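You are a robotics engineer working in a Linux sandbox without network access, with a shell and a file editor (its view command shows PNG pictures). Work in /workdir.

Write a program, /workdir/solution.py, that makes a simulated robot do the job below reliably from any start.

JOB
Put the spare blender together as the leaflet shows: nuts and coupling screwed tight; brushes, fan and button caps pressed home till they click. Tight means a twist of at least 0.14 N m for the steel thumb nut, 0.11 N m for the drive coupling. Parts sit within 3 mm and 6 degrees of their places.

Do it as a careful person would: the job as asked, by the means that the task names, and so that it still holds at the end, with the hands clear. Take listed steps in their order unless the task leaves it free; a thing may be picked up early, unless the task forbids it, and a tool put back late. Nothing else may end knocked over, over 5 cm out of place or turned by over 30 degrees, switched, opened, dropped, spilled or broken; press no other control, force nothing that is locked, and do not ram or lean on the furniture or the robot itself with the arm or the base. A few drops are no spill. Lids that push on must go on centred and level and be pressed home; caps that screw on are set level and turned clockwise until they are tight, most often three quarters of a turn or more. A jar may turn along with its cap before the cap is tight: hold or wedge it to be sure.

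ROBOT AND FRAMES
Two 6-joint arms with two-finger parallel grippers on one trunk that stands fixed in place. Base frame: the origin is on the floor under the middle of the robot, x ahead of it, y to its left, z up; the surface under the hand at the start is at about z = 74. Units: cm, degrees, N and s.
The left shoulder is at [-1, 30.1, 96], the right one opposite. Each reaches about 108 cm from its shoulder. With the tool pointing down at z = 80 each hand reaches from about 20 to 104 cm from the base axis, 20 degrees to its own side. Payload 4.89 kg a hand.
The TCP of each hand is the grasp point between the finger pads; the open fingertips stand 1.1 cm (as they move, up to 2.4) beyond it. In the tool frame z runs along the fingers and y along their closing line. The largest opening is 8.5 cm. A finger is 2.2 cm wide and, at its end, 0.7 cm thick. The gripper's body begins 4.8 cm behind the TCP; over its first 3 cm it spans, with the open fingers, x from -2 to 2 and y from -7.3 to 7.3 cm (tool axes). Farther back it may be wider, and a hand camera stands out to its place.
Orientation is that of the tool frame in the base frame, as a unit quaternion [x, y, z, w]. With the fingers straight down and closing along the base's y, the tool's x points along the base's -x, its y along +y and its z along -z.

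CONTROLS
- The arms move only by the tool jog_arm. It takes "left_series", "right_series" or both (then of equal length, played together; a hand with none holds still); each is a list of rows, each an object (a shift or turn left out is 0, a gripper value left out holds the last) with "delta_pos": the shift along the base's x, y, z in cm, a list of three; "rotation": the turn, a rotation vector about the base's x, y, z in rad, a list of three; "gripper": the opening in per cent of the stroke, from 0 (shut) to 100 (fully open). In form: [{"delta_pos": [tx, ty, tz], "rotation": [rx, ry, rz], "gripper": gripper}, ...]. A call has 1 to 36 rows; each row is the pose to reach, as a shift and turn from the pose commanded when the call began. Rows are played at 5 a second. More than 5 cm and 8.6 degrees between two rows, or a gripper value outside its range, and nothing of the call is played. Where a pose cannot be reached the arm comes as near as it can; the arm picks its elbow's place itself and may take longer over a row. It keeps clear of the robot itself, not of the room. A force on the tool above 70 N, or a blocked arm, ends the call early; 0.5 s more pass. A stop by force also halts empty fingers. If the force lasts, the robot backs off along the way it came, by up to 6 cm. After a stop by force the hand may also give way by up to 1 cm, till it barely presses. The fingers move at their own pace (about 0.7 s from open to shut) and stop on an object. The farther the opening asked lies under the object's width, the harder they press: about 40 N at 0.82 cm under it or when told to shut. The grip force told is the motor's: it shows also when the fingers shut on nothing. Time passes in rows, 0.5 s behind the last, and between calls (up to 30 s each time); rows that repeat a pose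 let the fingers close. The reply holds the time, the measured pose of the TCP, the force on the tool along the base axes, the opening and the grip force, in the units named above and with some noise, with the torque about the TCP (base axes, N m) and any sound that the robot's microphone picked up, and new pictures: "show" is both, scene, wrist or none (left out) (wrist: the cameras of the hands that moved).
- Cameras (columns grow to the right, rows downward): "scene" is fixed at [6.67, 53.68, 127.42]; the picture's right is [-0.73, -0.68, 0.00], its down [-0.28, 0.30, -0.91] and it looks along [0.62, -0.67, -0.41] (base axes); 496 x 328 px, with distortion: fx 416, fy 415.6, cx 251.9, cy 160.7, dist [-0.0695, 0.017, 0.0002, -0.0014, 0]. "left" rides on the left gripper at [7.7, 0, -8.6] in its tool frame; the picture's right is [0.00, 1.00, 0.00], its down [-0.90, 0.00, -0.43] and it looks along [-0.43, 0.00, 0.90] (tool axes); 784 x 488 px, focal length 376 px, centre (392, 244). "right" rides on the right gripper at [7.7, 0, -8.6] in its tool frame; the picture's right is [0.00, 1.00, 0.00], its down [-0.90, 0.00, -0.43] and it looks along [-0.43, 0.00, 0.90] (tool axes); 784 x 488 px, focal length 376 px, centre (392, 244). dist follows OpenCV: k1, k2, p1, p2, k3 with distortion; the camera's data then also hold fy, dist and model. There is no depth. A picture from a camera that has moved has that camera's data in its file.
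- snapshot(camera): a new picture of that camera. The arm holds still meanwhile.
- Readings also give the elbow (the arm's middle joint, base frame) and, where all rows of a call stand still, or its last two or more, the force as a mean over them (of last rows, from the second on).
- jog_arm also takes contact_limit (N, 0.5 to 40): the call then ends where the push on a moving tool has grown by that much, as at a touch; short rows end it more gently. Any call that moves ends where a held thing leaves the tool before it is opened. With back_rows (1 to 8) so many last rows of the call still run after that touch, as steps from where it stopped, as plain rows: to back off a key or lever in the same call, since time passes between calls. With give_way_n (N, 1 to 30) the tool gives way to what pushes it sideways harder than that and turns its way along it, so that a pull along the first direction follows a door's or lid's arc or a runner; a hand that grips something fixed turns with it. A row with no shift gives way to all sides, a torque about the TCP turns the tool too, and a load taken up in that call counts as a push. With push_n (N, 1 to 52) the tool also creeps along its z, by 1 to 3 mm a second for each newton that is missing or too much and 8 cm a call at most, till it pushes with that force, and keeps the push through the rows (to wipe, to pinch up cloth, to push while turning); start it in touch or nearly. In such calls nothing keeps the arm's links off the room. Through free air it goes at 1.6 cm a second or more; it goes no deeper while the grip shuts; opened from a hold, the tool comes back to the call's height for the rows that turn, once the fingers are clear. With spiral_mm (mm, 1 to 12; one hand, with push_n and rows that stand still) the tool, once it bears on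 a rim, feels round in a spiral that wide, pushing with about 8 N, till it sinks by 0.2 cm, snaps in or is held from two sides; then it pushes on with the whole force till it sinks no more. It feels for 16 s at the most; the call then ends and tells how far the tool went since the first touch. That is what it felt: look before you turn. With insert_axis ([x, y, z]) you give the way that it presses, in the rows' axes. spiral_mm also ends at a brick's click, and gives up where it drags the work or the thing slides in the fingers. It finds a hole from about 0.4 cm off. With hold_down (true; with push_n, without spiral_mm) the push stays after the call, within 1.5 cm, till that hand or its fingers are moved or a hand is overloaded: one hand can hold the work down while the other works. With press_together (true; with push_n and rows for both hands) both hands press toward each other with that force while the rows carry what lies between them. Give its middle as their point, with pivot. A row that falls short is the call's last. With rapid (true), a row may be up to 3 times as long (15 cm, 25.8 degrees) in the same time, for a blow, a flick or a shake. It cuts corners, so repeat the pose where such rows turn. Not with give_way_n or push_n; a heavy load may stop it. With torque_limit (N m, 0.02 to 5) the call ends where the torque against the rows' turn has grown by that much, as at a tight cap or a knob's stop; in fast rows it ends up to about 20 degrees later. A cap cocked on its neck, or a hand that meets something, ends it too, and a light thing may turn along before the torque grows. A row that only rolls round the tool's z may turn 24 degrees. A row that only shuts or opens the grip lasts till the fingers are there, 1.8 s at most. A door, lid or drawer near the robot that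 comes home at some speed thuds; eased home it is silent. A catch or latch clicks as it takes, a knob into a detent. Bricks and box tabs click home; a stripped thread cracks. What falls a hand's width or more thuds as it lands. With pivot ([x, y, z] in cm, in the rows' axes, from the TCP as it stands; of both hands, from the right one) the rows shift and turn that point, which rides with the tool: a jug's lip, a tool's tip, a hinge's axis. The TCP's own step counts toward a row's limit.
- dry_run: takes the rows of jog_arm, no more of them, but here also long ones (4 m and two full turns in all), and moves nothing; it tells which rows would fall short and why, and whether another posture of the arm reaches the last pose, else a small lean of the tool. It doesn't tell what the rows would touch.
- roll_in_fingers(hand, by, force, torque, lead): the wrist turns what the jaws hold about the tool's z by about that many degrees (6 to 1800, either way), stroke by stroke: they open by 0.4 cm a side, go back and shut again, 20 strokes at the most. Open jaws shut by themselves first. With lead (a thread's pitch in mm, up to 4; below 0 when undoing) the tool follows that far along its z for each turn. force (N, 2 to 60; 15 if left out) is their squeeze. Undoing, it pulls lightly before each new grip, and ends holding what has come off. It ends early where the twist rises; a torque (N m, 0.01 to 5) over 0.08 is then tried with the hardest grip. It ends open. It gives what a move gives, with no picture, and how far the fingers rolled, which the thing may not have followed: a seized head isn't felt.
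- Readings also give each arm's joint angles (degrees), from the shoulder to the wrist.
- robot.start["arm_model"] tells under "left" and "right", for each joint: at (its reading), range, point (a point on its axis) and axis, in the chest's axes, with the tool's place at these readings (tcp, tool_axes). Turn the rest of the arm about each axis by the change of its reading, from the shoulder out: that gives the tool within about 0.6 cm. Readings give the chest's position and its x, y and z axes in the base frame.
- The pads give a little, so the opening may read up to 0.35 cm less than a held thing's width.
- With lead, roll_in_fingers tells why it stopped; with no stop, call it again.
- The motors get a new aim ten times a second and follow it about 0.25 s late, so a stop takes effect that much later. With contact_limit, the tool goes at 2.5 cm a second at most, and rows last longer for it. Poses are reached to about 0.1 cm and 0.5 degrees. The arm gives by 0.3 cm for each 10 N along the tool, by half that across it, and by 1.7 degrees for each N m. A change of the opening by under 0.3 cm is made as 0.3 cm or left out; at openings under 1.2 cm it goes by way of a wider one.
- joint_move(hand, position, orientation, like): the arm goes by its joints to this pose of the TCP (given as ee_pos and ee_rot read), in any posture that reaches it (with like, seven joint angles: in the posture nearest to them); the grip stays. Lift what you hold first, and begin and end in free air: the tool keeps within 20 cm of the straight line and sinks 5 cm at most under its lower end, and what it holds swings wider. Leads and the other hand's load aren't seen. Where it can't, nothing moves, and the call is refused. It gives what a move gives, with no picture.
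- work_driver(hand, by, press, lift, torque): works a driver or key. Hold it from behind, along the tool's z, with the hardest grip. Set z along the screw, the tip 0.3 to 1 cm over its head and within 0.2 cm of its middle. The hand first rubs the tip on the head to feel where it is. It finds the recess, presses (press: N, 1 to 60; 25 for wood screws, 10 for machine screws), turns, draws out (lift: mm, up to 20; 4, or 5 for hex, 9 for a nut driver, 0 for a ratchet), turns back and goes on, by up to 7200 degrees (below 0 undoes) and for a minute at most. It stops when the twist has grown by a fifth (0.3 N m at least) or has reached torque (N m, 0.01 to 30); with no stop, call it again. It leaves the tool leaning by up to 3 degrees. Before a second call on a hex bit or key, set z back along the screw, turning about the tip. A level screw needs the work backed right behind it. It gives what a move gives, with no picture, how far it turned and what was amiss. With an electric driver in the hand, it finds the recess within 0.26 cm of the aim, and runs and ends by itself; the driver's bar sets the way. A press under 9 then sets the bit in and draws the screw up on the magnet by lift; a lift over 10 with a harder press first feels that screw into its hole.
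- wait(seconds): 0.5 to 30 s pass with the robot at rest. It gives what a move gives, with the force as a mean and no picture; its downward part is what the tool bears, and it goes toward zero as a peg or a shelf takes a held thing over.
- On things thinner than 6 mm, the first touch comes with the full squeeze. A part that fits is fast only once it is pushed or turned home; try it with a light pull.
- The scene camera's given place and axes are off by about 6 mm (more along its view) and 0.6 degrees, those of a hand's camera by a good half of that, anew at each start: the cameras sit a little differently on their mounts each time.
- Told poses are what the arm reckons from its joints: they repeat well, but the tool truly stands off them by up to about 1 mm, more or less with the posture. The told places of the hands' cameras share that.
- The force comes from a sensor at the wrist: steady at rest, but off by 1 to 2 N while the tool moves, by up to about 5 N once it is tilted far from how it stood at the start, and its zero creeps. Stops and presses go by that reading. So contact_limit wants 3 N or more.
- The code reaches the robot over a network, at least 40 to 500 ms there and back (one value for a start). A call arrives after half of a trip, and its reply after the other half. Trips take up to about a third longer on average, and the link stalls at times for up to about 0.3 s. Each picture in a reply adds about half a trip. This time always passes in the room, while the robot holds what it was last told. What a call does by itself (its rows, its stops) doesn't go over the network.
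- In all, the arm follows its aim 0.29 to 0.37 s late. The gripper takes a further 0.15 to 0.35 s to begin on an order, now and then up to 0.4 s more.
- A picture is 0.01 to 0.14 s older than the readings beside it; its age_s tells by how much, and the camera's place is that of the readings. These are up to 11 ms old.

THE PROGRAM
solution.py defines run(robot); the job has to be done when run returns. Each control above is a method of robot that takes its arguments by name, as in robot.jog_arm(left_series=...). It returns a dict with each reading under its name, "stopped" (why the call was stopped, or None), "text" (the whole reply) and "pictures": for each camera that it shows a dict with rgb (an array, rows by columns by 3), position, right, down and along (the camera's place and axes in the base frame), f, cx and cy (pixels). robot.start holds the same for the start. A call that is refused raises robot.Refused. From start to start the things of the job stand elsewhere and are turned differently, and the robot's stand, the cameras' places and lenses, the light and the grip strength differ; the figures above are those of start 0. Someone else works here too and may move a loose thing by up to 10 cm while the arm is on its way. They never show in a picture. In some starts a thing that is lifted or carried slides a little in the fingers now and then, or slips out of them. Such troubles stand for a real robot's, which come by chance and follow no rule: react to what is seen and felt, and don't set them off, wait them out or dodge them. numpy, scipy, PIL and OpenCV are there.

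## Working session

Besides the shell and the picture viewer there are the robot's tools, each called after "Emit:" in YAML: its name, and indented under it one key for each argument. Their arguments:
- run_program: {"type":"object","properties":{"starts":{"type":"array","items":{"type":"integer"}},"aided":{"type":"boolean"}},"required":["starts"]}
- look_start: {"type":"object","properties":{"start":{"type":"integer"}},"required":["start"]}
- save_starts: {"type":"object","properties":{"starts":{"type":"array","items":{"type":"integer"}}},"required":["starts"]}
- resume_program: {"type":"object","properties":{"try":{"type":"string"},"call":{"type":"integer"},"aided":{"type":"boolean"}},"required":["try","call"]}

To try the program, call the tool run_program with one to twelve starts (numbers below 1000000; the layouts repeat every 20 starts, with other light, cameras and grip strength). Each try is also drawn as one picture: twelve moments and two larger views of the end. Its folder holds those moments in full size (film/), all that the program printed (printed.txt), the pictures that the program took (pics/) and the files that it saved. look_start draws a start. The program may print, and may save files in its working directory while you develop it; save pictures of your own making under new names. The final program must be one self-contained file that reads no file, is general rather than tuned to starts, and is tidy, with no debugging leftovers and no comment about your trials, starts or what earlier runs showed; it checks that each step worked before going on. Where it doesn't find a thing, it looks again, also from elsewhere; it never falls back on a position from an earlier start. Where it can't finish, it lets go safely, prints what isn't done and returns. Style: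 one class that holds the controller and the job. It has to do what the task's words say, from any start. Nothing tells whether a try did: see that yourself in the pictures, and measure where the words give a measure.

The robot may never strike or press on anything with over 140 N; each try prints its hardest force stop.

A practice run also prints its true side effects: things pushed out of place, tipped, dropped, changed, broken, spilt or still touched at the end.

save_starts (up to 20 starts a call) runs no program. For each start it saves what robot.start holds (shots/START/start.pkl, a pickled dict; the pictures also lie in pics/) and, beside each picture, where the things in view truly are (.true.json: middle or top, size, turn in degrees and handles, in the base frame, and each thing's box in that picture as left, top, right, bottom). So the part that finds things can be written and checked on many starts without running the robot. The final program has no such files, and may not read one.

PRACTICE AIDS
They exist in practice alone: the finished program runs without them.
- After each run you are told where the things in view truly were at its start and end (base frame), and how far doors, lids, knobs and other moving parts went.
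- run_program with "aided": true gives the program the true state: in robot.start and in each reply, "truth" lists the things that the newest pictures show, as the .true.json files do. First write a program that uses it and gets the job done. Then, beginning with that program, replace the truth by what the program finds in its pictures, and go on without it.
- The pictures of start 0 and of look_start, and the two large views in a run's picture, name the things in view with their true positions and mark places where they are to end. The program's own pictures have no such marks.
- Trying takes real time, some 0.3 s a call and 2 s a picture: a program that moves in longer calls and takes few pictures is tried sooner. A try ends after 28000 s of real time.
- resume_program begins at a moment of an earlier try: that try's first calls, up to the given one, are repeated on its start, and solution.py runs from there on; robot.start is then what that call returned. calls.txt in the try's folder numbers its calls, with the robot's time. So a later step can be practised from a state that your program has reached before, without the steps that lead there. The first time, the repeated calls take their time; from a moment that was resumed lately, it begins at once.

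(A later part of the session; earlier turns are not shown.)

```bash
cd /workdir; sed -n 560,1130p final/solution.py
```

```text
        stiffness = 1 / np.r_[doubt, MOUNT_DOUBT if calibrate else []] ** 2
        total = np.zeros(len(stiffness))
        for number, span in enumerate(spans):
            if number in (0, 2):
                placed = [(solids, pose @ offset) for solids, offset in bodies]
                contours = [self.contour(view, placed, screens) for view in views]
                contours = [(carry(inverse(pose), points), ways @ pose[:3, :3]) for points, ways in contours]
            rows, offsets, weights = [], [], []
            for view, (points, ways) in zip(views, contours):
                points, camera = carry(pose, points), self.camera(view)
                pixels, normal = self.normals(view, points, ways @ pose[:3, :3].T)
                offset, weight = self.nearest_edges(view, pixels, normal, span)
                local = carry(inverse(camera), points)
                pull = np.c_[normal, -(normal * local[:, :2]).sum(1) / local[:, 2]] * view.focal / local[:, 2:]
                world = pull @ camera[:3, :3].T
                row = [world @ axes, np.radians(np.cross(points - pose[:3, 3], world)) @ axes]
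                rows.append(np.hstack(row + [-pull, -np.radians(np.cross(local, pull))] * calibrate))
                offsets.append(offset)
                weights.append(weight / max(1.0, np.sqrt(len(weight) / 20)))
            rows, offsets, weights = np.vstack(rows), np.hstack(offsets), np.hstack(weights)
            step = np.zeros(len(total))
            for scale in np.geomspace(span, max(0.5, span / 5), 6):
                robust = 2 * weights / (1 + ((rows @ step - offsets) / scale) ** 2)
                information = rows.T * robust @ rows + np.diag(stiffness)
                step = np.linalg.solve(information, rows.T @ (robust * offsets) - stiffness * total)
            total += step
            pose = shifted(turned(pose, axes @ step[3:6]), axes @ step[:3])
            if calibrate:
                self.mount_error[views[0].hand] = self.mount_error[views[0].hand] @ frame(step[6:9], step[9:])
        matches = np.hstack([self.edge_match(view, carry(pose, points), ways @ pose[:3, :3].T, view.edges)
                             for view, (points, ways) in zip(views, contours)])
        return Record(pose=pose, match=matches.sum() / (len(matches) + 3), count=len(matches))

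    def sweep(self, view, bodies, pose, radius, yaws=(0,), screens=()):
        """The pose on a level grid around the given one whose edges match best."""
        step = max(2.0 * norm(self.camera(view)[:3, 3] - pose[:3, 3]) / view.focal, radius / 12)
        line = np.arange(-int(radius / step), int(radius / step) + 1) * step
        shifts = np.array(list(product(line, line, [0])))
        field = cv2.GaussianBlur(view.edges, (0, 0), 1.5)
        best = -9, pose
        for yaw in yaws:
            trial = turned(pose, (0, 0, yaw))
            points, ways = self.contour(view, [(solids, trial @ offset) for solids, offset in bodies], screens, 6)
            scores = self.edge_match(view, points + shifts[:, None], ways, field).sum(1) / (len(points) + 3)
            if scores.max() > best[0]:
                best = scores.max(), shifted(trial, shifts[scores.argmax()])
        return best[1]

    def chart(self, views, low, high, floor=TABLE):
        """Top views of the area between two corners, one for each level over the floor: mean edges and shades."""
        shape = tuple(np.ceil((np.array(high) - low) / CELL).astype(int))
        x, y = np.array(low, float)[:, None, None] + CELL * np.indices(shape)
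        chart = Record(low=np.array(low, float), shape=shape, x=x, y=y, floor=floor, edges=[], shades=[], maps={},
                       bare=np.zeros(shape))
        for level in LEVELS:
            total = np.zeros((*shape, 6), np.float32)
            plane = np.array([[0, CELL / 2, low[0] - CELL / 4], [CELL / 2, 0, low[1] - CELL / 4],
                              [0, 0, floor + level], [0, 0, 1]])
            for view in views:
                lens = np.array([[view.focal, 0, view.centre[0]], [0, view.focal, view.centre[1]], [0, 0, 1]])
                warp = lens @ inverse(self.camera(view))[:3] @ plane
                mixed, clear = (cv2.warpPerspective(image, warp, (2 * shape[1], 2 * shape[0]),
                                                    flags=cv2.INTER_LINEAR | cv2.WARP_INVERSE_MAP)
                                for image in (view.mixed, view.clear))
                edges, mixed, clear = (cv2.resize(image, shape[::-1], interpolation=cv2.INTER_AREA)
                                       for image in (edge_field(mixed), mixed, clear))
                shade, eye = shade_of(mixed) - self.wood[view.hand], self.camera(view)[:2, 3]
                weight = (clear > 252) / (1 + ((x - eye[0]) ** 2 + (y - eye[1]) ** 2) / 20 ** 2) ** 2
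                total += np.dstack([edges, shade, np.ones(shape, np.float32)]) * weight[..., None].astype(np.float32)
                if level == LEVELS[0]:
                    chart.bare = np.maximum(chart.bare, likeness(shade, 0) * (clear > 252))
            total /= total[..., 5:] + 1e-3
            chart.edges.append(cv2.GaussianBlur(total[..., :2], (0, 0), 0.6))
            chart.shades.append(total[..., 2:5])
        return chart

    @staticmethod
    def evidence(chart, level, feature):
        """A chart's map of edges in one of eight directions, or of a paint (features from 8 on), with a border."""
        if (level, feature) not in chart.maps:
            angle = 2 * np.pi * feature / 8
            found = (likeness(chart.shades[level], feature - 8) if feature >= 8
                     else chart.edges[level] @ np.array([np.cos(angle), -np.sin(angle)], np.float32))
            chart.maps[level, feature] = np.pad(found, 48)
        return chart.maps[level, feature]

    def spot(self, chart, kind, tilt, count, allowed=True):
        """The likeliest poses of a thing on a chart, each with its score."""
        points, angles, spots, paints = template(kind, tilt)
        period = 360 if tilt % 180 else KINDS[kind].period
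        yaws = np.arange(0, period, min(15, 45 / bounds(SHAPES[kind])[1] + 0.4)) if period else [0]
        places = np.vstack([points, spots])
        levels = np.abs(places[:, 2:] - LEVELS).argmin(1)
        rows, columns = chart.shape
        best, turns = np.zeros(chart.shape, np.float32), np.zeros(chart.shape)
        for yaw in yaws:
            cells = np.round(carry(spin(yaw), places)[:, :2] / CELL).astype(int) + 48
            features = np.r_[np.round((angles + np.radians(yaw)) * 8 / np.pi).astype(int) % 8, paints + 8]
            sums = np.zeros((2, rows, columns), np.float32)
            for (row, column), level, feature in zip(cells, levels, features):
                sums[int(feature >= 8)] += self.evidence(chart, level, feature)[row:row + rows, column:column + columns]
            score = np.sqrt(sums[0].clip(0) * sums[1] / (len(points) * len(spots))) * allowed
            turns[score > best] = yaw
            np.maximum(best, score, best)
        found = []
        for _ in range(count):
            cell = np.unravel_index(best.argmax(), best.shape)
            place = frame((chart.x[cell], chart.y[cell], chart.floor), (0, 0, turns[cell]))
            found.append((best[cell], place @ stance(kind, tilt)))
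            best[np.hypot(chart.x - chart.x[cell], chart.y - chart.y[cell]) < 1.2 * bounds(SHAPES[kind])[1] + 0.7] = 0
        return found

    # ---- finding things ----

    def bodies(self, without=None):
        return [(SHAPES[thing.kind], thing.pose) for thing in self.things if thing is not without and not thing.lost]

    def add(self, kind, pose):
        self.things.append(Record(kind=kind, pose=pose, lost=False, sure=False, fallen=False, seat=False, barred=[]))
        return self.things[-1]

    def examine(self, views, kind, pose, radius, screens=(), depth=0.03):
        """Fits a thing that rests near the pose to the views, of which the first counts most."""
        solids = SHAPES[kind]
        lying = abs(pose[2, 2]) < 0.9
        turn = min(8, 40 / bounds(solids)[1]) if lying or KINDS[kind].period else 0.01
        tilt = 3 if kind == 'board' else 0.1
        middle = frame(carry(pose, bounds(solids)[0]))
        body = [(solids, inverse(middle) @ pose)]
        if radius:
            middle = self.sweep(views[0], body, middle, radius, (0, -turn / 2, turn / 2) if turn > 1 else (0,), screens)
        if lying and kind == 'board':
            middle, depth = self.fit(views, body, middle, (1, 1, 1, 15, 15, 10), screens, (14, 12, 10, 8, 6)).pose, 0.3
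        found = self.fit(views, body, middle, (0.5, 0.5, depth, tilt, tilt, turn), screens)
        found.pose = found.pose @ body[0][1]
        found.paint = self.paint_match(views, solids, found.pose, screens)
        return found

    def best_views(self, views, kind, pose, screens, count=2):
        shown = [len(self.contour(view, [(SHAPES[kind], pose)], screens)[0]) * (1.0 if view.hand == 'right' else 0.7)
                 for view in views]
        order = np.argsort(shown)[::-1]
        return [views[i] for i in order if views[i].hand == views[order[0]].hand][:count]

    @staticmethod
    def other_stances(kind, pose):
        """The other ways in which a thing may stand or lie at the same place."""
        middle, tilts = bounds(SHAPES[kind])[0], KINDS[kind].tilts
        if kind == 'board':
            stride = 90 if abs(pose[2, 2]) < 0.9 else 180 if pose[2, 3] > TABLE + 10 else 360
            turns = list(product((0, 180), range(0, 360, stride)))[1:]
            return [pose @ frame(middle, (0, 0, face)) @ frame(turn=(turn, 0, 0)) @ frame(-middle) for face, turn in turns]
        foot = (*carry(pose, middle)[:2], carry(pose, skin(kind))[:, 2].min())
        return [frame(foot, (0, 0, yaw)) @ stance(kind, tilt)
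                for tilt in tilts if len(tilts) > 1 for yaw in range(0, 360, 20 if tilt == 90 else 360)]

    def recognise(self, views, kind, seen, screens, bias=1.0):
        """The likeliest of a fit and those in which the thing stands or lies otherwise at the same place."""
        others = self.other_stances(kind, seen.pose)
        options = [seen] + [self.examine(views, kind, pose, 1.2, screens, 0.1) for pose in others]
        for option in options:
            sunk = max(0, TABLE - 0.25 - carry(option.pose, skin(kind))[:, 2].min())
            option.score = (np.cbrt(option.match * option.paint * self.overlap(views, kind, option.pose, screens))
                            * (0.8 + 0.6 * self.mark_match(views, kind, option.pose, screens)) / (1 + sunk))
        return max(options, key=lambda option: option.score * (bias if option.pose[:3, 2] @ seen.pose[:3, 2] > 0.9 else 1))

    def room_on(self, chart, without=None):
        """How far each cell of the chart lies from the known things that stand on its floor."""
        free, cells = np.ones(chart.shape, np.uint8), np.dstack([chart.x, chart.y, np.full(chart.shape, chart.floor + 0.3)])
        for solids, pose in self.bodies(without):
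            near = norm(cells[..., :2] - pose[:2, 3], axis=2) < 2 * bounds(solids)[2]
            free[near] &= distance(solids[solids[:, 8] == 0], carry(inverse(pose), cells[near])) > 0.1
        return cv2.distanceTransform(free, cv2.DIST_L2, 3) * CELL

    def seek(self, views, chart, kind, tilts, count, allowed, host=None):
        """Things of a kind that the views show at allowed cells of the chart beside known things, the surest first."""
        if kind != 'board':
            allowed = allowed & (self.room_on(chart, host) > 0.6 * SHAPES[kind][:, 2:4].max(0).min())
        found, screens = [], self.bodies()
        for tilt in tilts:
            for score, pose in self.spot(chart, kind, tilt, count + 2, allowed):
                if score > 0.12:
                    seen = self.examine(self.best_views(views, kind, pose, screens), kind, pose, 0.7, screens)
                    seen.score = np.sqrt(score * np.sqrt(max(seen.match, 0) * seen.paint))
                    found.append(seen)
        return sorted(found, key=lambda seen: -seen.score)

    def apart(self, kind, pose):
        """Tells whether a thing in this pose would be another one than those that are known."""
        middle = carry(pose, bounds(SHAPES[kind])[0])
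        return all(distance(solids, carry(inverse(place), middle)) > -0.1
                   and norm(carry(place, bounds(solids)[0]) - middle) > 0.8 for solids, place in self.bodies())

    def gauge_wood(self, views):
        for hand in {view.hand for view in views}:
            pixels = [view.mixed[::4, ::4][view.clear[::4, ::4] > 0] for view in views if view.hand == hand]
            shades = shade_of(np.vstack(pixels))
            self.wood[hand] = np.median(shades[(shades[:, 1] > 0.08) & (shades[:, 2] > 0.2)], axis=0)

    @staticmethod
    def table_on(chart):
        """The chart's bare wood, and the table that it outlines."""
        bare = cv2.morphologyEx((chart.bare > 0.3).astype(np.uint8), cv2.MORPH_OPEN, np.ones((5, 5), np.uint8))
        largest = max(cv2.findContours(bare, cv2.RETR_EXTERNAL, cv2.CHAIN_APPROX_SIMPLE)[0], key=cv2.contourArea)
        table = cv2.fillConvexPoly(np.zeros_like(bare), cv2.convexHull(largest), 1) > 0
        return (bare > 0) & table, table

    def find_bounds(self, chart, bare):
        """Where the table ends in front, at the wall on the right, and at the foot of the leaflet behind the plate."""
        row, column = np.round((self.plate.pose[:2, 3] - chart.low) / CELL).astype(int)
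        reach = int(14 / CELL)
        across = bare[row - reach:row + reach].mean(0) > 0.15
        along = bare[:, column - reach:column + reach].mean(1) > 0.15
        self.wall = chart.low[1] + CELL * across.argmax() - 0.5
        self.front = chart.low[0] + CELL * along.argmax()
        self.leaflet = chart.low[0] + CELL * (row + reach + np.r_[along[row + reach:], False].argmin())
        self.middle = self.plate.pose[1, 3]
        self.border = 2 * self.middle - self.wall + 1.5
        self.parked = {hand: hull(posture(hand, self.berth(hand)), self.berth(hand)) for hand in HANDS}

    def on_table(self, chart):
        """The cells of a chart that belong to this job's part of the table."""
        x, y = chart.x, chart.y
        off_leaflet = (x < self.leaflet) | (np.abs(y - self.middle) > 22)
        return off_leaflet & (x > self.front) & (y > self.wall) & (y < self.border)

    def may_lie(self, chart, host):
        """The cells of a chart where a thing can have come to rest: on the host, or on table that was bare."""
        if host:
            cells = np.dstack([chart.x, chart.y, np.full(chart.shape, chart.floor - 0.2)])
            return distance(SHAPES[host.kind][:1], carry(inverse(host.pose), cells)) < 0
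        cells = np.dstack([chart.y - AREA[0][1], chart.x - AREA[0][0]]) / CELL
        return self.on_table(chart) & (sample(self.vacant, cells) > 0)

    def find_plate(self, views, chart):
        """Finds the plate, after the deck that looks much like it; tells whether both are there."""
< truncated lines 238-328 >
...(hand, np.outer(np.arange(1, count + 1) / count, shift), **options)['stopped']

    def settle(self, hand, goal):
        for gain in (0.7, 0.5, 0.5, 0.5, 0.5, 0.5):
            tool = self.tool(hand)
            shift, turn = goal[:3, 3] - tool[:3, 3], turn_of(goal[:3, :3] @ tool[:3, :3].T)
            if norm(shift[:2]) < 0.035 and abs(shift[2]) < 0.07 and norm(turn) < 0.4:
                break
            self.jog(hand, [gain * shift] * 2, [gain * turn] * 2)

    def grip(self, hand, opening):
        self.jog(hand, np.zeros((3, 3)), opening=opening)

    def gaps(self, hand, tool, width, skip=None, load=None):
        """The arm's posture and its room: to the wall or the parked arm, to the leaflet, then to the table and all else."""
        arm = posture(hand, tool)
        if not arm:
            return None, np.zeros(4)
        solids = hand_solids(width)
        outer = carry(tool, corners(solids).reshape(-1, 3))
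        if load:
            outer = np.vstack([outer, carry(tool @ load.hold, skin(load.thing.kind))])
        x, y, z, radius = np.vstack([np.c_[outer, np.zeros(len(outer))], arm.balls + (0, 0, 0, 1)]).T
        beside = np.abs(y - self.middle) - 22
        mine, other = hull(arm, tool)[:, None], self.parked[OTHER[hand]]
        to_other = (norm(mine[..., :3] - other[:, :3], axis=2) - mine[..., 3] - other[:, 3]).min() - 6
        gaps = [min((y - radius - self.wall).min(), to_other),
                (np.max([0.88 * (self.leaflet - x) + 0.47 * (z - TABLE), beside, z - TABLE - 27], axis=0) - radius).min(),
                (z - radius).min() - TABLE, max((np.maximum(self.border + 1 - y, z - TABLE - 8) - radius).min(), 0.3)]
        for thing in self.things:
            if thing is skip or thing.lost or norm(thing.pose[:2, 3] - tool[:2, 3]) > 36:
                continue
            points = carry(thing.pose, skin(thing.kind))
            local = carry(inverse(tool), points)
            near = (np.abs(local - (2.2, 0, -8)) < (10, 10, 13)).all(1)
            gaps.append(distance(solids, local[near]).min(initial=9))
            if tool[2, 2] > -0.97:
                gaps.append((norm(points[::3, None] - arm.balls[:, :3], axis=2) - arm.balls[:, 3]).min() - 1)
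            if load:
                local, shape = carry(inverse(load.hold), local), SHAPES[load.thing.kind]
                middle, _, size = bounds(shape)
                near = norm(local - middle, axis=1) < size + 2
                gaps.append(distance(shape[shape[:, 8] == 0], local[near]).min(initial=9))
        return arm, np.array(gaps)

    def strain(self, hand, tool, width, skip=None):
        """How awkward a pose of the hand is; infinite where it is out of reach or touches anything."""
        if tool[2, 2] > -0.45 or not posture(hand, raised(tool, 9)):
            return np.inf
        arm, gaps = self.gaps(hand, tool, width, skip)
        reached = arm and 14 < arm.bend < 150 and abs(arm.skew) <= 60 and abs(arm.roll) <= 168
        if not reached or gaps[0] < 0.5 or gaps.min() < 0.08:
            return np.inf
        return (10 * np.exp(-np.r_[gaps[1], gaps[3:]] / 0.4).sum() + 3 * np.exp(-gaps[0] / 3) + 2 * np.exp(-arm.bend / 25)
                + 0.4 * (arm.roll / 180) ** 4 + 4 * (1 + tool[2, 2]) + 3 * (hand == 'left'))

    def overpass(self, hand, stops, width):
        """A way over the stops that clears all below, with a load kept low; and how many of its poses can't be taken."""
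        load = self.load_of(hand)

        def room(pose):
            return self.gaps(hand, pose, width, load and load.thing, load)

        path, heights = stops[:1] + [pose for pair in zip(stops, stops[1:]) for pose in route(hand, *pair, 3.2)], []
        beside = min(1.3, *(room(pose)[1][1] - 0.1 for pose in (path[0], path[-1])))
        for pose in path:
            high = not load and posture(hand, raised(pose, TABLE + 17 - pose[2, 3]))
            least = max(0, TABLE + 14 - pose[2, 3]) if high else 0
            for lift in np.arange(least, least + 25):
                gaps = room(raised(pose, lift))[1]
                if gaps[1] >= beside and gaps[2:].min() >= 1.3:
                    break
            heights.append(pose[2, 3] + lift)
        apart = np.abs(np.subtract.outer(np.arange(len(path)), np.arange(len(path))))
        heights = (np.array(heights) - 2.5 * (apart - 1).clip(0)).max(1)
        over = [raised(pose, height - pose[2, 3]) for pose, height in zip(path, heights)]
        return over, sum(not arm or arm.bend < 5 or gaps[0] < 0.3 for arm, gaps in map(room, over))

    def travel(self, hand, goal, opening=None):
        """Takes the hand to the goal; nearer to the robot and farther from the wall where the straight way won't do."""
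        start, width = self.tool(hand), max(self.width(hand), opening or 0)
        way, faults = self.overpass(hand, [start, goal], width)
        for limit in (80, 72, 64, 56):
            if faults:
                stops = [shifted(pose, (min(0, limit - pose[0, 3]), max(0, self.wall + 22 - pose[1, 3]), 0))
                         for pose in (start, goal)]
                detour = self.overpass(hand, [start, *stops, goal], width)
                way, faults = min((way, faults), detour, key=lambda pair: pair[1])
        self.follow(hand, between(start, way[0], 3.0) + way + between(way[-1], goal, 2.5) + [goal], opening)

    def berth(self, hand):
        return pointing((42, 45 if hand == 'left' else self.wall + 25, 108))

    def park(self, hand):
        if norm(self.tool(hand)[:3, 3] - self.berth(hand)[:3, 3]) > 2:
            self.travel(hand, self.berth(hand))

    # ---- planning ----

    @staticmethod
    def edge_grasps(pose, leans):
        """Ways to take the board by its side edges when it lies back up: the pads level and no lower than the table."""
        face = pose @ frame(bounds(SHAPES['board'])[0], (0, 90, 0))
        slant = np.clip(np.arctan2(face[2, 1], face[2, 2]), -0.28, 0.28)
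        face, width, found = face @ frame(turn=(-np.degrees(slant), 0, 0)), 6 * np.cos(slant) + 0.2 * np.sin(abs(slant)), []
        for lean, half, along in product(leans, (0, 180), (1.0, 1.8)):
            tool = face @ spin(half) @ pinch((np.sign(lean) * along, 0, -0.6 - 3 * np.sin(abs(slant))), 0, lean, width)
            pads = carry(tool, [(1.1 * i, (width / 2 + 0.7) * j, reach_of_tips(width)) for i in PAIR for j in PAIR])
            back = max(0, TABLE - 0.03 - pads[:, 2].min()) / max(face[2, 2], 0.1)
            if back < 0.65:
                found.append((shifted(tool, back * face[:3, 2]), width))
        return found

    def grasps(self, kind, pose, leans):
        """Ways to take a resting thing: the tool's pose and the width between the pads."""
        spec, (middle, across, _) = KINDS[kind], bounds(SHAPES[kind])
        height, found = 2 * middle[2], []
        if abs(pose[2, 2]) > 0.9:
            standing = pose if pose[2, 2] > 0 else pose @ frame((0, 0, height), (180, 0, 0))
            for (x, y, way), lean, offset in product(spec.holds, leans, spec.offsets):
                for yaw in range(0, 360, 12) if way is None else (way, way + 180):
                    aside = frame((np.sign(lean) * (1.7 - across) if pose[2, 2] < 0 else offset, 0, 0))
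                    found.append((standing @ frame((x, y, spec.low), (0, 0, yaw)) @ aside
                                  @ pinch((0, 0, 0), 0, lean, spec.width), spec.width))
        elif kind == 'board' and pose[2, 0] > 0:
            found = self.edge_grasps(pose, leans)
        elif kind == 'board':
            for lean, half in product(leans, (0, 180)):
                block = pose @ frame((-0.35, 1.58, 2.6 if lean else 2.15), (0, -90, 0))
                found.append((block @ spin(half) @ pinch((0, 0, 0), 0, lean, 1.6), 1.6))
        else:
            heading = np.degrees(np.arctan2(pose[1, 2], pose[0, 2]))
            for lean, half in product(leans, (0, 180)):
                neck = max(1.7, height - 0.43) if abs(lean) > 40 else max(height - 0.7, height / 2)
                point = carry(pose, (0, 0, neck)) - (0, 0, across - 0.13)
                found.append((pinch(point, heading + half, lean, spec.width), spec.width))
                if abs(lean) < 40:
                    point = carry(pose, middle) - (0, 0, across - 0.15)
                    found.append((pinch(point, heading + half + 90, lean, height), height))
        return found

    @staticmethod
    def makeshift_grasps(kind, pose):
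        """Ways to get some hold of a thing that is hemmed in: aslant, off its middle or by its upper part."""
        points, size = carry(pose, skin(kind)), bounds(SHAPES[kind])[1]
        middle, low = carry(pose, bounds(SHAPES[kind])[0]), points[:, 2].min()
        yaws = np.degrees(np.arctan2(pose[1, 2], pose[0, 2])) + np.arange(0, 360, 90 if kind == 'board' else 15)
        found = []
        for yaw, aside, height in product(yaws, np.linspace(-1.2, 1.2, 7), (low + 0.15, middle[2] - 0.25)):
            spot = pointing((*middle[:2], height), yaw)
            across = carry(inverse(spot), points)[:, 1]
            width, centre = np.ptp(across), (across.min() + across.max()) / 2
            for lean in LEANS if width < 7.5 else ():
                tool = pinch(carry(spot, (aside * size, centre, 0)), yaw, lean, width)
                x, y, z = carry(inverse(tool), points).T
                between_pads = (np.abs(x) < 0.95) & (z < reach_of_tips(width) - 0.15)
                if all((j * y[between_pads] > width / 2 - 0.08).any() for j in PAIR):
                    found.append((tool, width))
        return found

    def best_goal(self, hand, thing, hold, width, goals, cache=None):
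        """Among poses for a held thing the one that suits the hand best, with its strain."""
        cache, best = {} if cache is None else cache, (np.inf, None)
        for goal in goals:
            tool = goal @ inverse(hold)
            key = hand, (np.round(tool, 1) + 0.0).tobytes()
            if key not in cache:
                cache[key] = self.strain(hand, tool, max(width + 0.7, 1.4), thing)
            if cache[key] < best[0]:
                best = cache[key], goal
        return best

    def plan(self, thing, pose, goals, leans, hands):
        """The best way to take a thing from a pose to one of the goals, if any; without leans, by a makeshift grasp."""
        grasps = self.grasps(thing.kind, pose, leans) if leans else self.makeshift_grasps(thing.kind, pose)
        slack, picks = 1.4 if leans else 0.6, []
        for hand, (tool, width) in product(hands, grasps):
            hold = inverse(tool) @ pose
            if (goals[0] @ inverse(hold))[2, 2] < -0.45:
                lever = norm(carry(hold, bounds(SHAPES[thing.kind])[0])[:2])
                barred = sum(3 * (tool[:3, 1] @ old[:3, 1]) ** 4 + 8 * np.exp(-norm(turn_of(inverse(old) @ tool)) / 25)
                             for old in thing.barred)
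                picks.append((self.strain(hand, tool, width + slack, thing) + 0.3 * lever + barred, hand, hold, width))
        best, cache = None, {}
        for strain, hand, hold, width in sorted(picks, key=lambda pick: pick[0]):
            if strain >= (best.strain if best else np.inf):
                break
            more, goal = self.best_goal(hand, thing, hold, width, goals, cache)
            if strain + more < (best.strain if best else np.inf):
                best = Record(strain=strain + more, hand=hand, thing=thing, hold=hold, width=width, opening=width + slack,
                              makeshift=not leans, goals=goals, goal=goal)
        return best

    def open_spots(self, thing):
        """Places on the table within easy reach that have room for a thing, the best first."""
        across = bounds(SHAPES[thing.kind])[1]
        spots = np.array(list(product(np.arange(max(self.front + across + 8, 38), self.leaflet - across - 3),
                                      np.arange(self.wall + 20, self.border - across - 3))))
        room = self.room_at(spots, thing) - across
        remote = (3 * norm(spots - HANDOVER[:2, 3], axis=1) if thing.kind == 'board'
                  else norm(spots - thing.pose[:2, 3], axis=1) + np.abs(spots[:, 1] - self.middle))
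        merit = np.minimum(room, 6) - 0.05 * remote
        for _ in range(5):
            best = merit.argmax()
            if room[best] > 1.5:
                yield spots[best]
            merit[norm(spots - spots[best], axis=1) < 8] = -np.inf

    def resting_places(self, thing, tilt):
        """Sets of poses in which a thing can be set down with this tilt, the best first."""
        yaws = [spin(yaw) for yaw in range(0, 360, 360 if thing.kind == 'board' else 12)]
        if thing.kind in STANDS and not tilt:
            stand = self.find(STANDS[thing.kind])
            for y in (-2.4, 2.4) if thing.kind == 'brush' else (0,):
                hole = stand.pose @ frame((0, y, SHAPES[stand.kind][0, 6] - 0.7))
                if self.room_at(hole[None, :2, 3], thing, stand) > 1:
                    yield [hole @ yaw for yaw in yaws]
        elif tilt in KINDS[thing.kind].tilts:
            for spot, heading in product(self.open_spots(thing), range(0, 360, 45 if tilt % 180 else 360)):
                place = frame((*spot, TABLE + 1.4 * (tilt == 270)), (0, 0, heading)) @ stance(thing.kind, tilt)
                yield [place @ yaw for yaw in yaws]

    def room_at(self, spots, *without):
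        points = np.vstack([carry(thing.pose, skin(thing.kind))[:, :2] for thing in self.things
                            if not thing.lost and not any(thing is other for other in without)])
        return cKDTree(points).query(spots)[0]

    def rescue(self, thing):
        """A move that takes a hemmed-in thing out into the open, just as it lies."""
        foot = (*carry(thing.pose, bounds(SHAPES[thing.kind])[0])[:2], carry(thing.pose, skin(thing.kind))[:, 2].min())
        places = [frame((*spot, TABLE + 0.2), (0, 0, heading)) @ shifted(thing.pose, -np.array(foot))
                  for spot, heading in product(list(self.open_spots(thing))[:2], range(0, 360, 45))]
        return self.plan(thing, thing.pose, places, None, HANDS) if places and thing.kind not in BULKY else None

    def board_move(self, board, goals):
        """The next move of the board. Where it lies flat, the left hand is to hand it over: that move has no goals."""
        if abs(board.pose[2, 2]) > 0.9:
            return (self.plan(board, board.pose, goals, (0,), ['right'])
                    or self.plan(board, board.pose, goals, LEANS, ['right']))
        plan = self.plan(board, board.pose, [board.pose], (0,), ['left'])
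        if plan:
            plan.goals = None
        for places in () if plan else self.resting_places(board, 270 if board.pose[2, 0] > 0 else 90):
            if not plan and self.plan(board, places[0], places, (0,), ['left']):
                plan = self.plan(board, board.pose, places, LEANS, HANDS)
```

```bash
cd /workdir; sed -n 1130,1430p final/solution.py
```

```text
                plan = self.plan(board, board.pose, places, LEANS, HANDS)
        return plan

    def next_move(self, thing, goals):
        """The move that takes a thing to one of the goals, or else to a place from which it can go on."""
        if thing.kind == 'board':
            return self.board_move(thing, goals)
        best = self.plan(thing, thing.pose, goals, (0,), ['right'])
        if best and best.strain < 6:
            return best
        stands = list(self.resting_places(thing, 0))
        for places in stands:
            for hand in HANDS:
                first = self.plan(thing, thing.pose, places, LEANS, [hand])
                then = first and self.plan(thing, first.goal, goals, (0,), ['right'])
                if then:
                    first.strain += then.strain + 4
                    if not best or first.strain < best.strain:
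                        best = first
                    break
            if best and best.strain < 14:
                break
        if best:
            return best
        useful = stands[:2]
        for tilt in (90, 180):
            onward = useful[:8]
            for places in self.resting_places(thing, tilt):
                if any(self.plan(thing, places[0], target, LEANS, ['right']) for target in onward):
                    useful.append(places)
                    first = self.plan(thing, thing.pose, places, LEANS, HANDS)
                    if first:
                        first.strain += tilt / 2
                        return first
        return None

    # ---- the survey ----

    def scan(self, hand, stops):
        views = []
        for x, y, lean in stops:
            pose = pointing((x, y, 101), 0, lean)
            arm = posture(hand, pose)
            if arm and 12 < arm.bend < 145:
                self.glide(hand, pose, 8.5)
                views.append(self.look(hand))
        return views

    def scan_table(self):
        """Views of the whole table by the left hand, then by the right one; each time from other places."""
        shift = (0, -6, 4)[self.scans % 3]
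        self.scans += 1
        rows, (left, centre, right) = np.array([33, 44, 57, 71, 82]) + shift, np.array([12, -12, -35]) + abs(shift)
        self.glide('right', pointing((50, -35, 104)))
        views = self.scan('left', [(x, left, 0) for x in rows] + [(80 + shift, left, -20)])
        self.glide('left', self.berth('left'))
        return views + self.scan('right', [(x, right, 0) for x in rows] + [(80 + shift, y, -20) for y in (right, centre)]
                                 + [(x, centre, 0) for x in rows[::-1]])

    def align(self, views, doubt):
        """Measures on the plate how the views' camera sits on its mount: roughly from each view's own fit, then finely."""
        body, points, marks = [(SHAPES['plate'], np.eye(4))], skin('plate')[::25], []
        for view in views:
            guess = self.sweep(view, body, self.plate.pose, 2.5)
            seen = self.fit([view], body, guess, (1, 1, 1, 1, 1, 3), spans=(8, 6, 4, 3, 2))
            if seen.match > 0.45:
                marks.append((view, self.project(view, carry(seen.pose, points))))

        def assume(values):
            self.mount_error[views[0].hand] = frame(values[6:9], values[9:])
            return self.plate.pose @ frame(values[:3], values[3:6])

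        def misfit(values):
            placed = carry(assume(values), points)
            errors = [0.3 * (self.project(view, placed) - pixels).ravel() for view, pixels in marks]
            return np.hstack([values / np.r_[doubt, MOUNT_DOUBT], *errors])

        guess = assume(least_squares(misfit, np.zeros(12), loss='soft_l1').x)
        return self.fit(views, body, guess, doubt, spans=(8, 6, 4, 3, 2, 1.5), calibrate=True)

    def calibrate(self):
        """Measures the plate and the right hand's camera from several sides; tells whether the views agree."""
        views = []
        for yaw, lean in ((-80, 0), (0, -20), (0, 15), (80, 0), (80, -20)):
            pose = pointing(self.plate.pose[:3, 3] + (0, 0, 1.5), yaw, lean) @ frame((0, 0, -19))
            if np.isfinite(self.strain('right', pose, 8.5)):
                self.glide('right', pose)
                views.append(self.look('right'))
        if not views:
            return False
        for _ in range(2):
            found = self.align(views, (1, 1, 0.5, 0.05, 0.05, 5))
            self.plate.pose = levelled(found.pose, TABLE)
        return found.match > 0.55

    def survey(self):
        for _ in range(3):
            views = self.scan_table()
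            self.gauge_wood(views)
            if self.find_plate(views, self.chart(views, *AREA)) and self.calibrate():
                break
        else:
            raise RuntimeError('the base plate and the deck are not to be made out')
        self.plate.seat = True
        for _ in range(2):
            self.align([view for view in views if view.hand == 'left'], [0.01] * 6)
        self.find_parts(views, self.chart(views, *AREA))
        for thing in [thing for thing in self.things if thing.lost]:
            self.search(thing)

    def look_around(self, point):
        """Views from above of the table around a point."""
        hand = 'right' if posture('right', pointing((point[0] + 9, point[1] + 6, 100))) or point[1] < -5 else 'left'
        if hand == 'left':
            self.park('right')
        views = []
        for x, y in ((-4, -7), (-4, 7), (6, 7), (6, -7)):
            place = np.array([point[0] + x, max(point[1] + y, self.wall + 22), 97])
            poses = [pointing(place - (back, 0, 0), 0, -2 * back) for back in (0, 6, 12)]
            pose = next((pose for pose in poses if np.isfinite(self.strain(hand, pose, 8.5))), None)
            if pose is not None:
                self.travel(hand, pose, 8.5)
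                views.append(self.look(hand))
        self.park('left')
        return views

    def search_on(self, views, thing, host, wide):
        """Likely poses of a lost thing on the host, or on the table if there is no host."""
        kind, screens = thing.kind, self.bodies()
        floor, middle = host.pose[2, 3] + SHAPES[host.kind][0, 6] if host else TABLE, (host or thing).pose[:2, 3]
        chart = self.chart(views, *(AREA if wide and not host else (middle - 17, middle + 17)), floor)
        anywhere = not host and (kind == 'board' or wide and not thing.sure)
        allowed = self.on_table(chart) if anywhere else self.may_lie(chart, host)
        for taken_for, place in self.decoys:
            allowed &= (np.hypot(chart.x - place[0], chart.y - place[1]) > 1.5) | (taken_for != kind)
        found = [self.recognise(self.best_views(views, kind, seen.pose, screens, 3), kind, seen, screens)
                 for seen in self.seek(views, chart, kind, KINDS[kind].tilts, 1, allowed, host)[:3]]
        return [seen for seen in found if self.apart(kind, seen.pose)]

    def search(self, thing):
        """Finds a thing that was moved or has fallen: first near its last place, then on the whole table."""
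        deck, small, found = self.find('deck'), bounds(SHAPES[thing.kind])[2] < 3, []
        hosts = [host for host in [deck, self.find('block')] + [self.plate] * (not deck.seat) if small and not host.lost]
        for wide, enough in ((False, 0.58), (True, 0.45)):
            if wide:
                self.travel('right', pointing((50, -35, 104)))
            views = self.scan_table() if wide else self.look_around(thing.pose[:2, 3])
            for host in [None] + hosts if views else ():
                if wide or not host or norm(host.pose[:2, 3] - thing.pose[:2, 3]) < 18:
                    found += self.search_on(views, thing, host, wide)
            best = max(found, key=lambda seen: seen.score, default=None)
            if best and best.score > enough:
                thing.pose, thing.lost, thing.sure, thing.fallen = best.pose, False, False, True
                if thing.kind == 'board':
                    self.find_holder(views, thing)
                return
        self.decoys = []

    def search_assembly(self):
        """Finds the plate with all that is on it after it was moved."""
        group = self.assembly()
        top = next(thing for kind in ('deck', 'housing', 'plate') for thing in group if thing.kind == kind)
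        views, middle = self.look_around(top.pose[:2, 3]), top.pose[:2, 3]
        for thing in group:
            thing.lost = True
        found = self.seek(views, self.chart(views, middle - 22, middle + 22, top.pose[2, 3]), top.kind, [0], 1, True)
        if not found or found[0].score < 0.3:
            raise RuntimeError('the plate is not to be seen')
        change = found[0].pose @ spin(180 * (found[0].pose[:3, 0] @ top.pose[:3, 0] < 0)) @ inverse(top.pose)
        for thing in group:
            thing.pose, thing.lost = levelled(change @ thing.pose, thing.pose[2, 3]), False

    # ---- handling ----

    def side_view(self, hand, tool, width, point):
        """A second, higher pose of the tool from which the hand's camera sees a point from another side."""
        roll, load = posture(hand, tool).roll if posture(hand, tool) else 0, self.load_of(hand)
        covered = load and load.thing.kind == 'deck'
        poses = [frame(point, (0, 0, yaw)) @ shifted(tool, -point) for yaw in (70, -70, 45, -45) if not covered]
        poses += [shifted(tool, spin(bearing)[:3, :3] @ np.cross(tool[:3, 1], (0, 0, -10 if covered else -6)))
                  for bearing in (135, 225, 90, 270)]
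        for pose, lift in ((pose, lift) for lift in (3, 6) for pose in poses):
            arm, gaps = self.gaps(hand, raised(pose, lift), width, load and load.thing, load)
            if arm and arm.bend > 12 and abs(arm.roll) < 168 and abs(arm.roll - roll) < 100 and gaps.min() > 1.3:
                return raised(pose, lift)
        return raised(tool, 5)

    def sight(self, plan):
        """Measures a thing from two places over it; tells whether the plan still holds."""
        hand, thing, opening = plan.hand, plan.thing, plan.opening
        above, views, guesses = raised(thing.pose @ inverse(plan.hold), 5), [], [(thing.pose, 1.0)]
        for pose in (self.side_view(hand, above, opening, thing.pose[:3, 3]), above):
            try:
                self.travel(hand, pose, opening)
            except RuntimeError:
                thing.barred.append(above)
                raise
            views.insert(0, self.look(hand))
            seen = max((self.examine(views, thing.kind, *guess, self.bodies(thing), 0.15) for guess in guesses),
                       key=lambda seen: seen.match)
            guesses.append((seen.pose, 0))
            if thing.fallen and len(views) > 1:
                seen = self.recognise(views, thing.kind, seen, self.bodies(thing), 1.1)
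            doubtful, absent = seen.match < 0.4 or seen.match * seen.paint < 0.055, seen.count > 20 and seen.match < 0.2
            if doubtful if len(views) > 1 else absent:
                thing.lost = True
                if not thing.sure:
                    self.decoys.append((thing.kind, thing.pose[:2, 3]))
                raise RuntimeError(f'the {thing.kind} is not where it was')
        gap = carry(seen.pose, skin(thing.kind))[:, 2].min() - TABLE
        if gap < (0 if thing.kind in STANDS and seen.pose[2, 2] > 0.9 else 0.3):
            seen.pose[2, 3] -= gap
        shift, turn = seen.pose[:3, 3] - thing.pose[:3, 3], turn_of(inverse(thing.pose) @ seen.pose)
        if thing.kind == 'board' and abs(seen.pose[2, 2]) < 0.9:
            level = shifted(turned(thing.pose, (0, 0, thing.pose[2, :3] @ turn)), shift * (1, 1, 0))
            plan.hold = plan.hold @ inverse(level) @ seen.pose
        thing.pose, thing.sure, thing.fallen = seen.pose, True, thing.fallen and seen.pose[2, 2] < 0.9
        return norm(shift) < 0.6 and norm(turn) < 5

    def take(self, plan):
        hand, thing = plan.hand, plan.thing
        tool = thing.pose @ inverse(plan.hold)
        self.glide(hand, raised(tool, 3), step=2.5)
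        self.settle(hand, raised(tool, 3))
        if self.nudge(hand, (0, 0, -3), 0.5, contact_limit=8):
            self.nudge(hand, (0, 0, 4))
            thing.lost = True
            thing.barred.append(tool)
            raise RuntimeError(f'the fingers met something over the {thing.kind}')
        self.settle(hand, tool)
        spec, unloaded, width = KINDS[thing.kind], self.state[hand + '_wrist_force'][2], plan.width
        if plan.makeshift and thing.kind != 'board':
            width = min(width, spec.width, np.ptp(SHAPES[thing.kind][:, 5:7]))
        self.grip(hand, max(width - spec.squeeze, 0))
        hold = inverse(self.tool(hand)) @ thing.pose
        hold[1, 3] = plan.hold[1, 3]
        broad, giver, thing.barred = thing.kind in BULKY or thing.kind == 'board' and width > 1, self.load, []
        self.load = Record(hand=hand, thing=thing, hold=hold, width=np.clip(self.width(hand), width, plan.width),
                           source=giver.source if giver else thing.pose, unloaded=unloaded, broad=broad)
        if giver:
            self.relieve(giver)
        self.check_grip()
        view = self.look(hand)
        doubt = (0.06, 0.1, 0.02, 1, 0.3, 2) if broad else (0.06, 0.05, 0.01, 0.1, 0.1, 0.1)
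        self.load.hold = self.measure_hold(view, doubt)[0]
        self.load.looks = self.measure_slide(view)[0]
        self.lift(2.5)

    def relieve(self, giver):
        """Takes the giving hand away, if the other one has got the thing."""
        if not self.gripping():
            self.load = giver
            raise RuntimeError(f'the {giver.thing.kind} was not handed over')
        self.grip(giver.hand, giver.width + 1.4)
        self.nudge(giver.hand, -8 * self.tool(giver.hand)[:3, 2], 2)
        self.park(giver.hand)

    def hand_over(self, board, goals):
        """Holds the board upright with the left hand, from which the right one takes it by its faces."""
        for _ in range(4):
            hold = self.load.hold
            self.park('right')
            self.travel('left', HANDOVER @ spin(180 * (hold[2, 0] < 0)) @ inverse(hold))
            self.check_grip()
            board.pose, board.fallen = self.tool('left') @ hold, True
            plan = self.plan(board, board.pose, goals, (0,), ['right'])
            if plan and self.sight(plan):
                self.take(plan)
                return plan
            self.load.hold = inverse(self.tool('left')) @ board.pose
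        raise RuntimeError('the board was not handed over')

    def lift(self, height):
        """Draws the held thing up; lets it go where it was if more than its own weight comes along."""
        load, start = self.load, self.tool(self.load.hand)
        self.nudge(load.hand, (0, 0, height), 0.5)
        self.check_grip()
        weight = min(load.unloaded, 0) - self.state[load.hand + '_wrist_force'][2]
        if weight > (9 if load.thing.kind in BULKY else 3.8):
            self.sink(start @ load.hold, 0)
            self.release()
            raise RuntimeError(f'the {load.thing.kind} is stuck')

    def gripping(self):
        hand, width = self.load.hand, self.load.width
        fits = max(width - 0.7, 0.4 * width) < self.width(hand) < min(width + 0.45, 1.6 * width)
        return fits and self.state[hand + '_grip_force'] > 4

    def check_grip(self):
        if not self.gripping():
            raise RuntimeError(f'the {self.load.thing.kind} is not in the fingers')

    def measure_hold(self, view, doubt, starts=((0, 0, 0),)):
        """How the thing sits in the fingers, and its match: the best of fits that begin so far aside, down and turned."""
        tool, solids = self.tool(self.load.hand), SHAPES[self.load.thing.kind]
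        view, screens = Record(**{**vars(view), 'held': []}), self.bodies(self.load.thing)
        grip = tool @ frame((0, 0, 1.8))
        body = [(solids, inverse(grip) @ tool @ self.load.hold)]
        axes = np.c_[np.cross(tool[:3, 1], (0, 0, 1)), tool[:3, 1], (0, 0, 1)]
        guesses = [shifted(grip, axes @ (aside, 0, -down)) @ frame(turn=(0, turn, 0)) for aside, down, turn in starts]
        ranges = [(5, 4, 3, 2, 1.5)] + [(16, 12, 9, 6, 4, 3, 2, 1.5)] * (self.load.thing.kind in BULKY)
```

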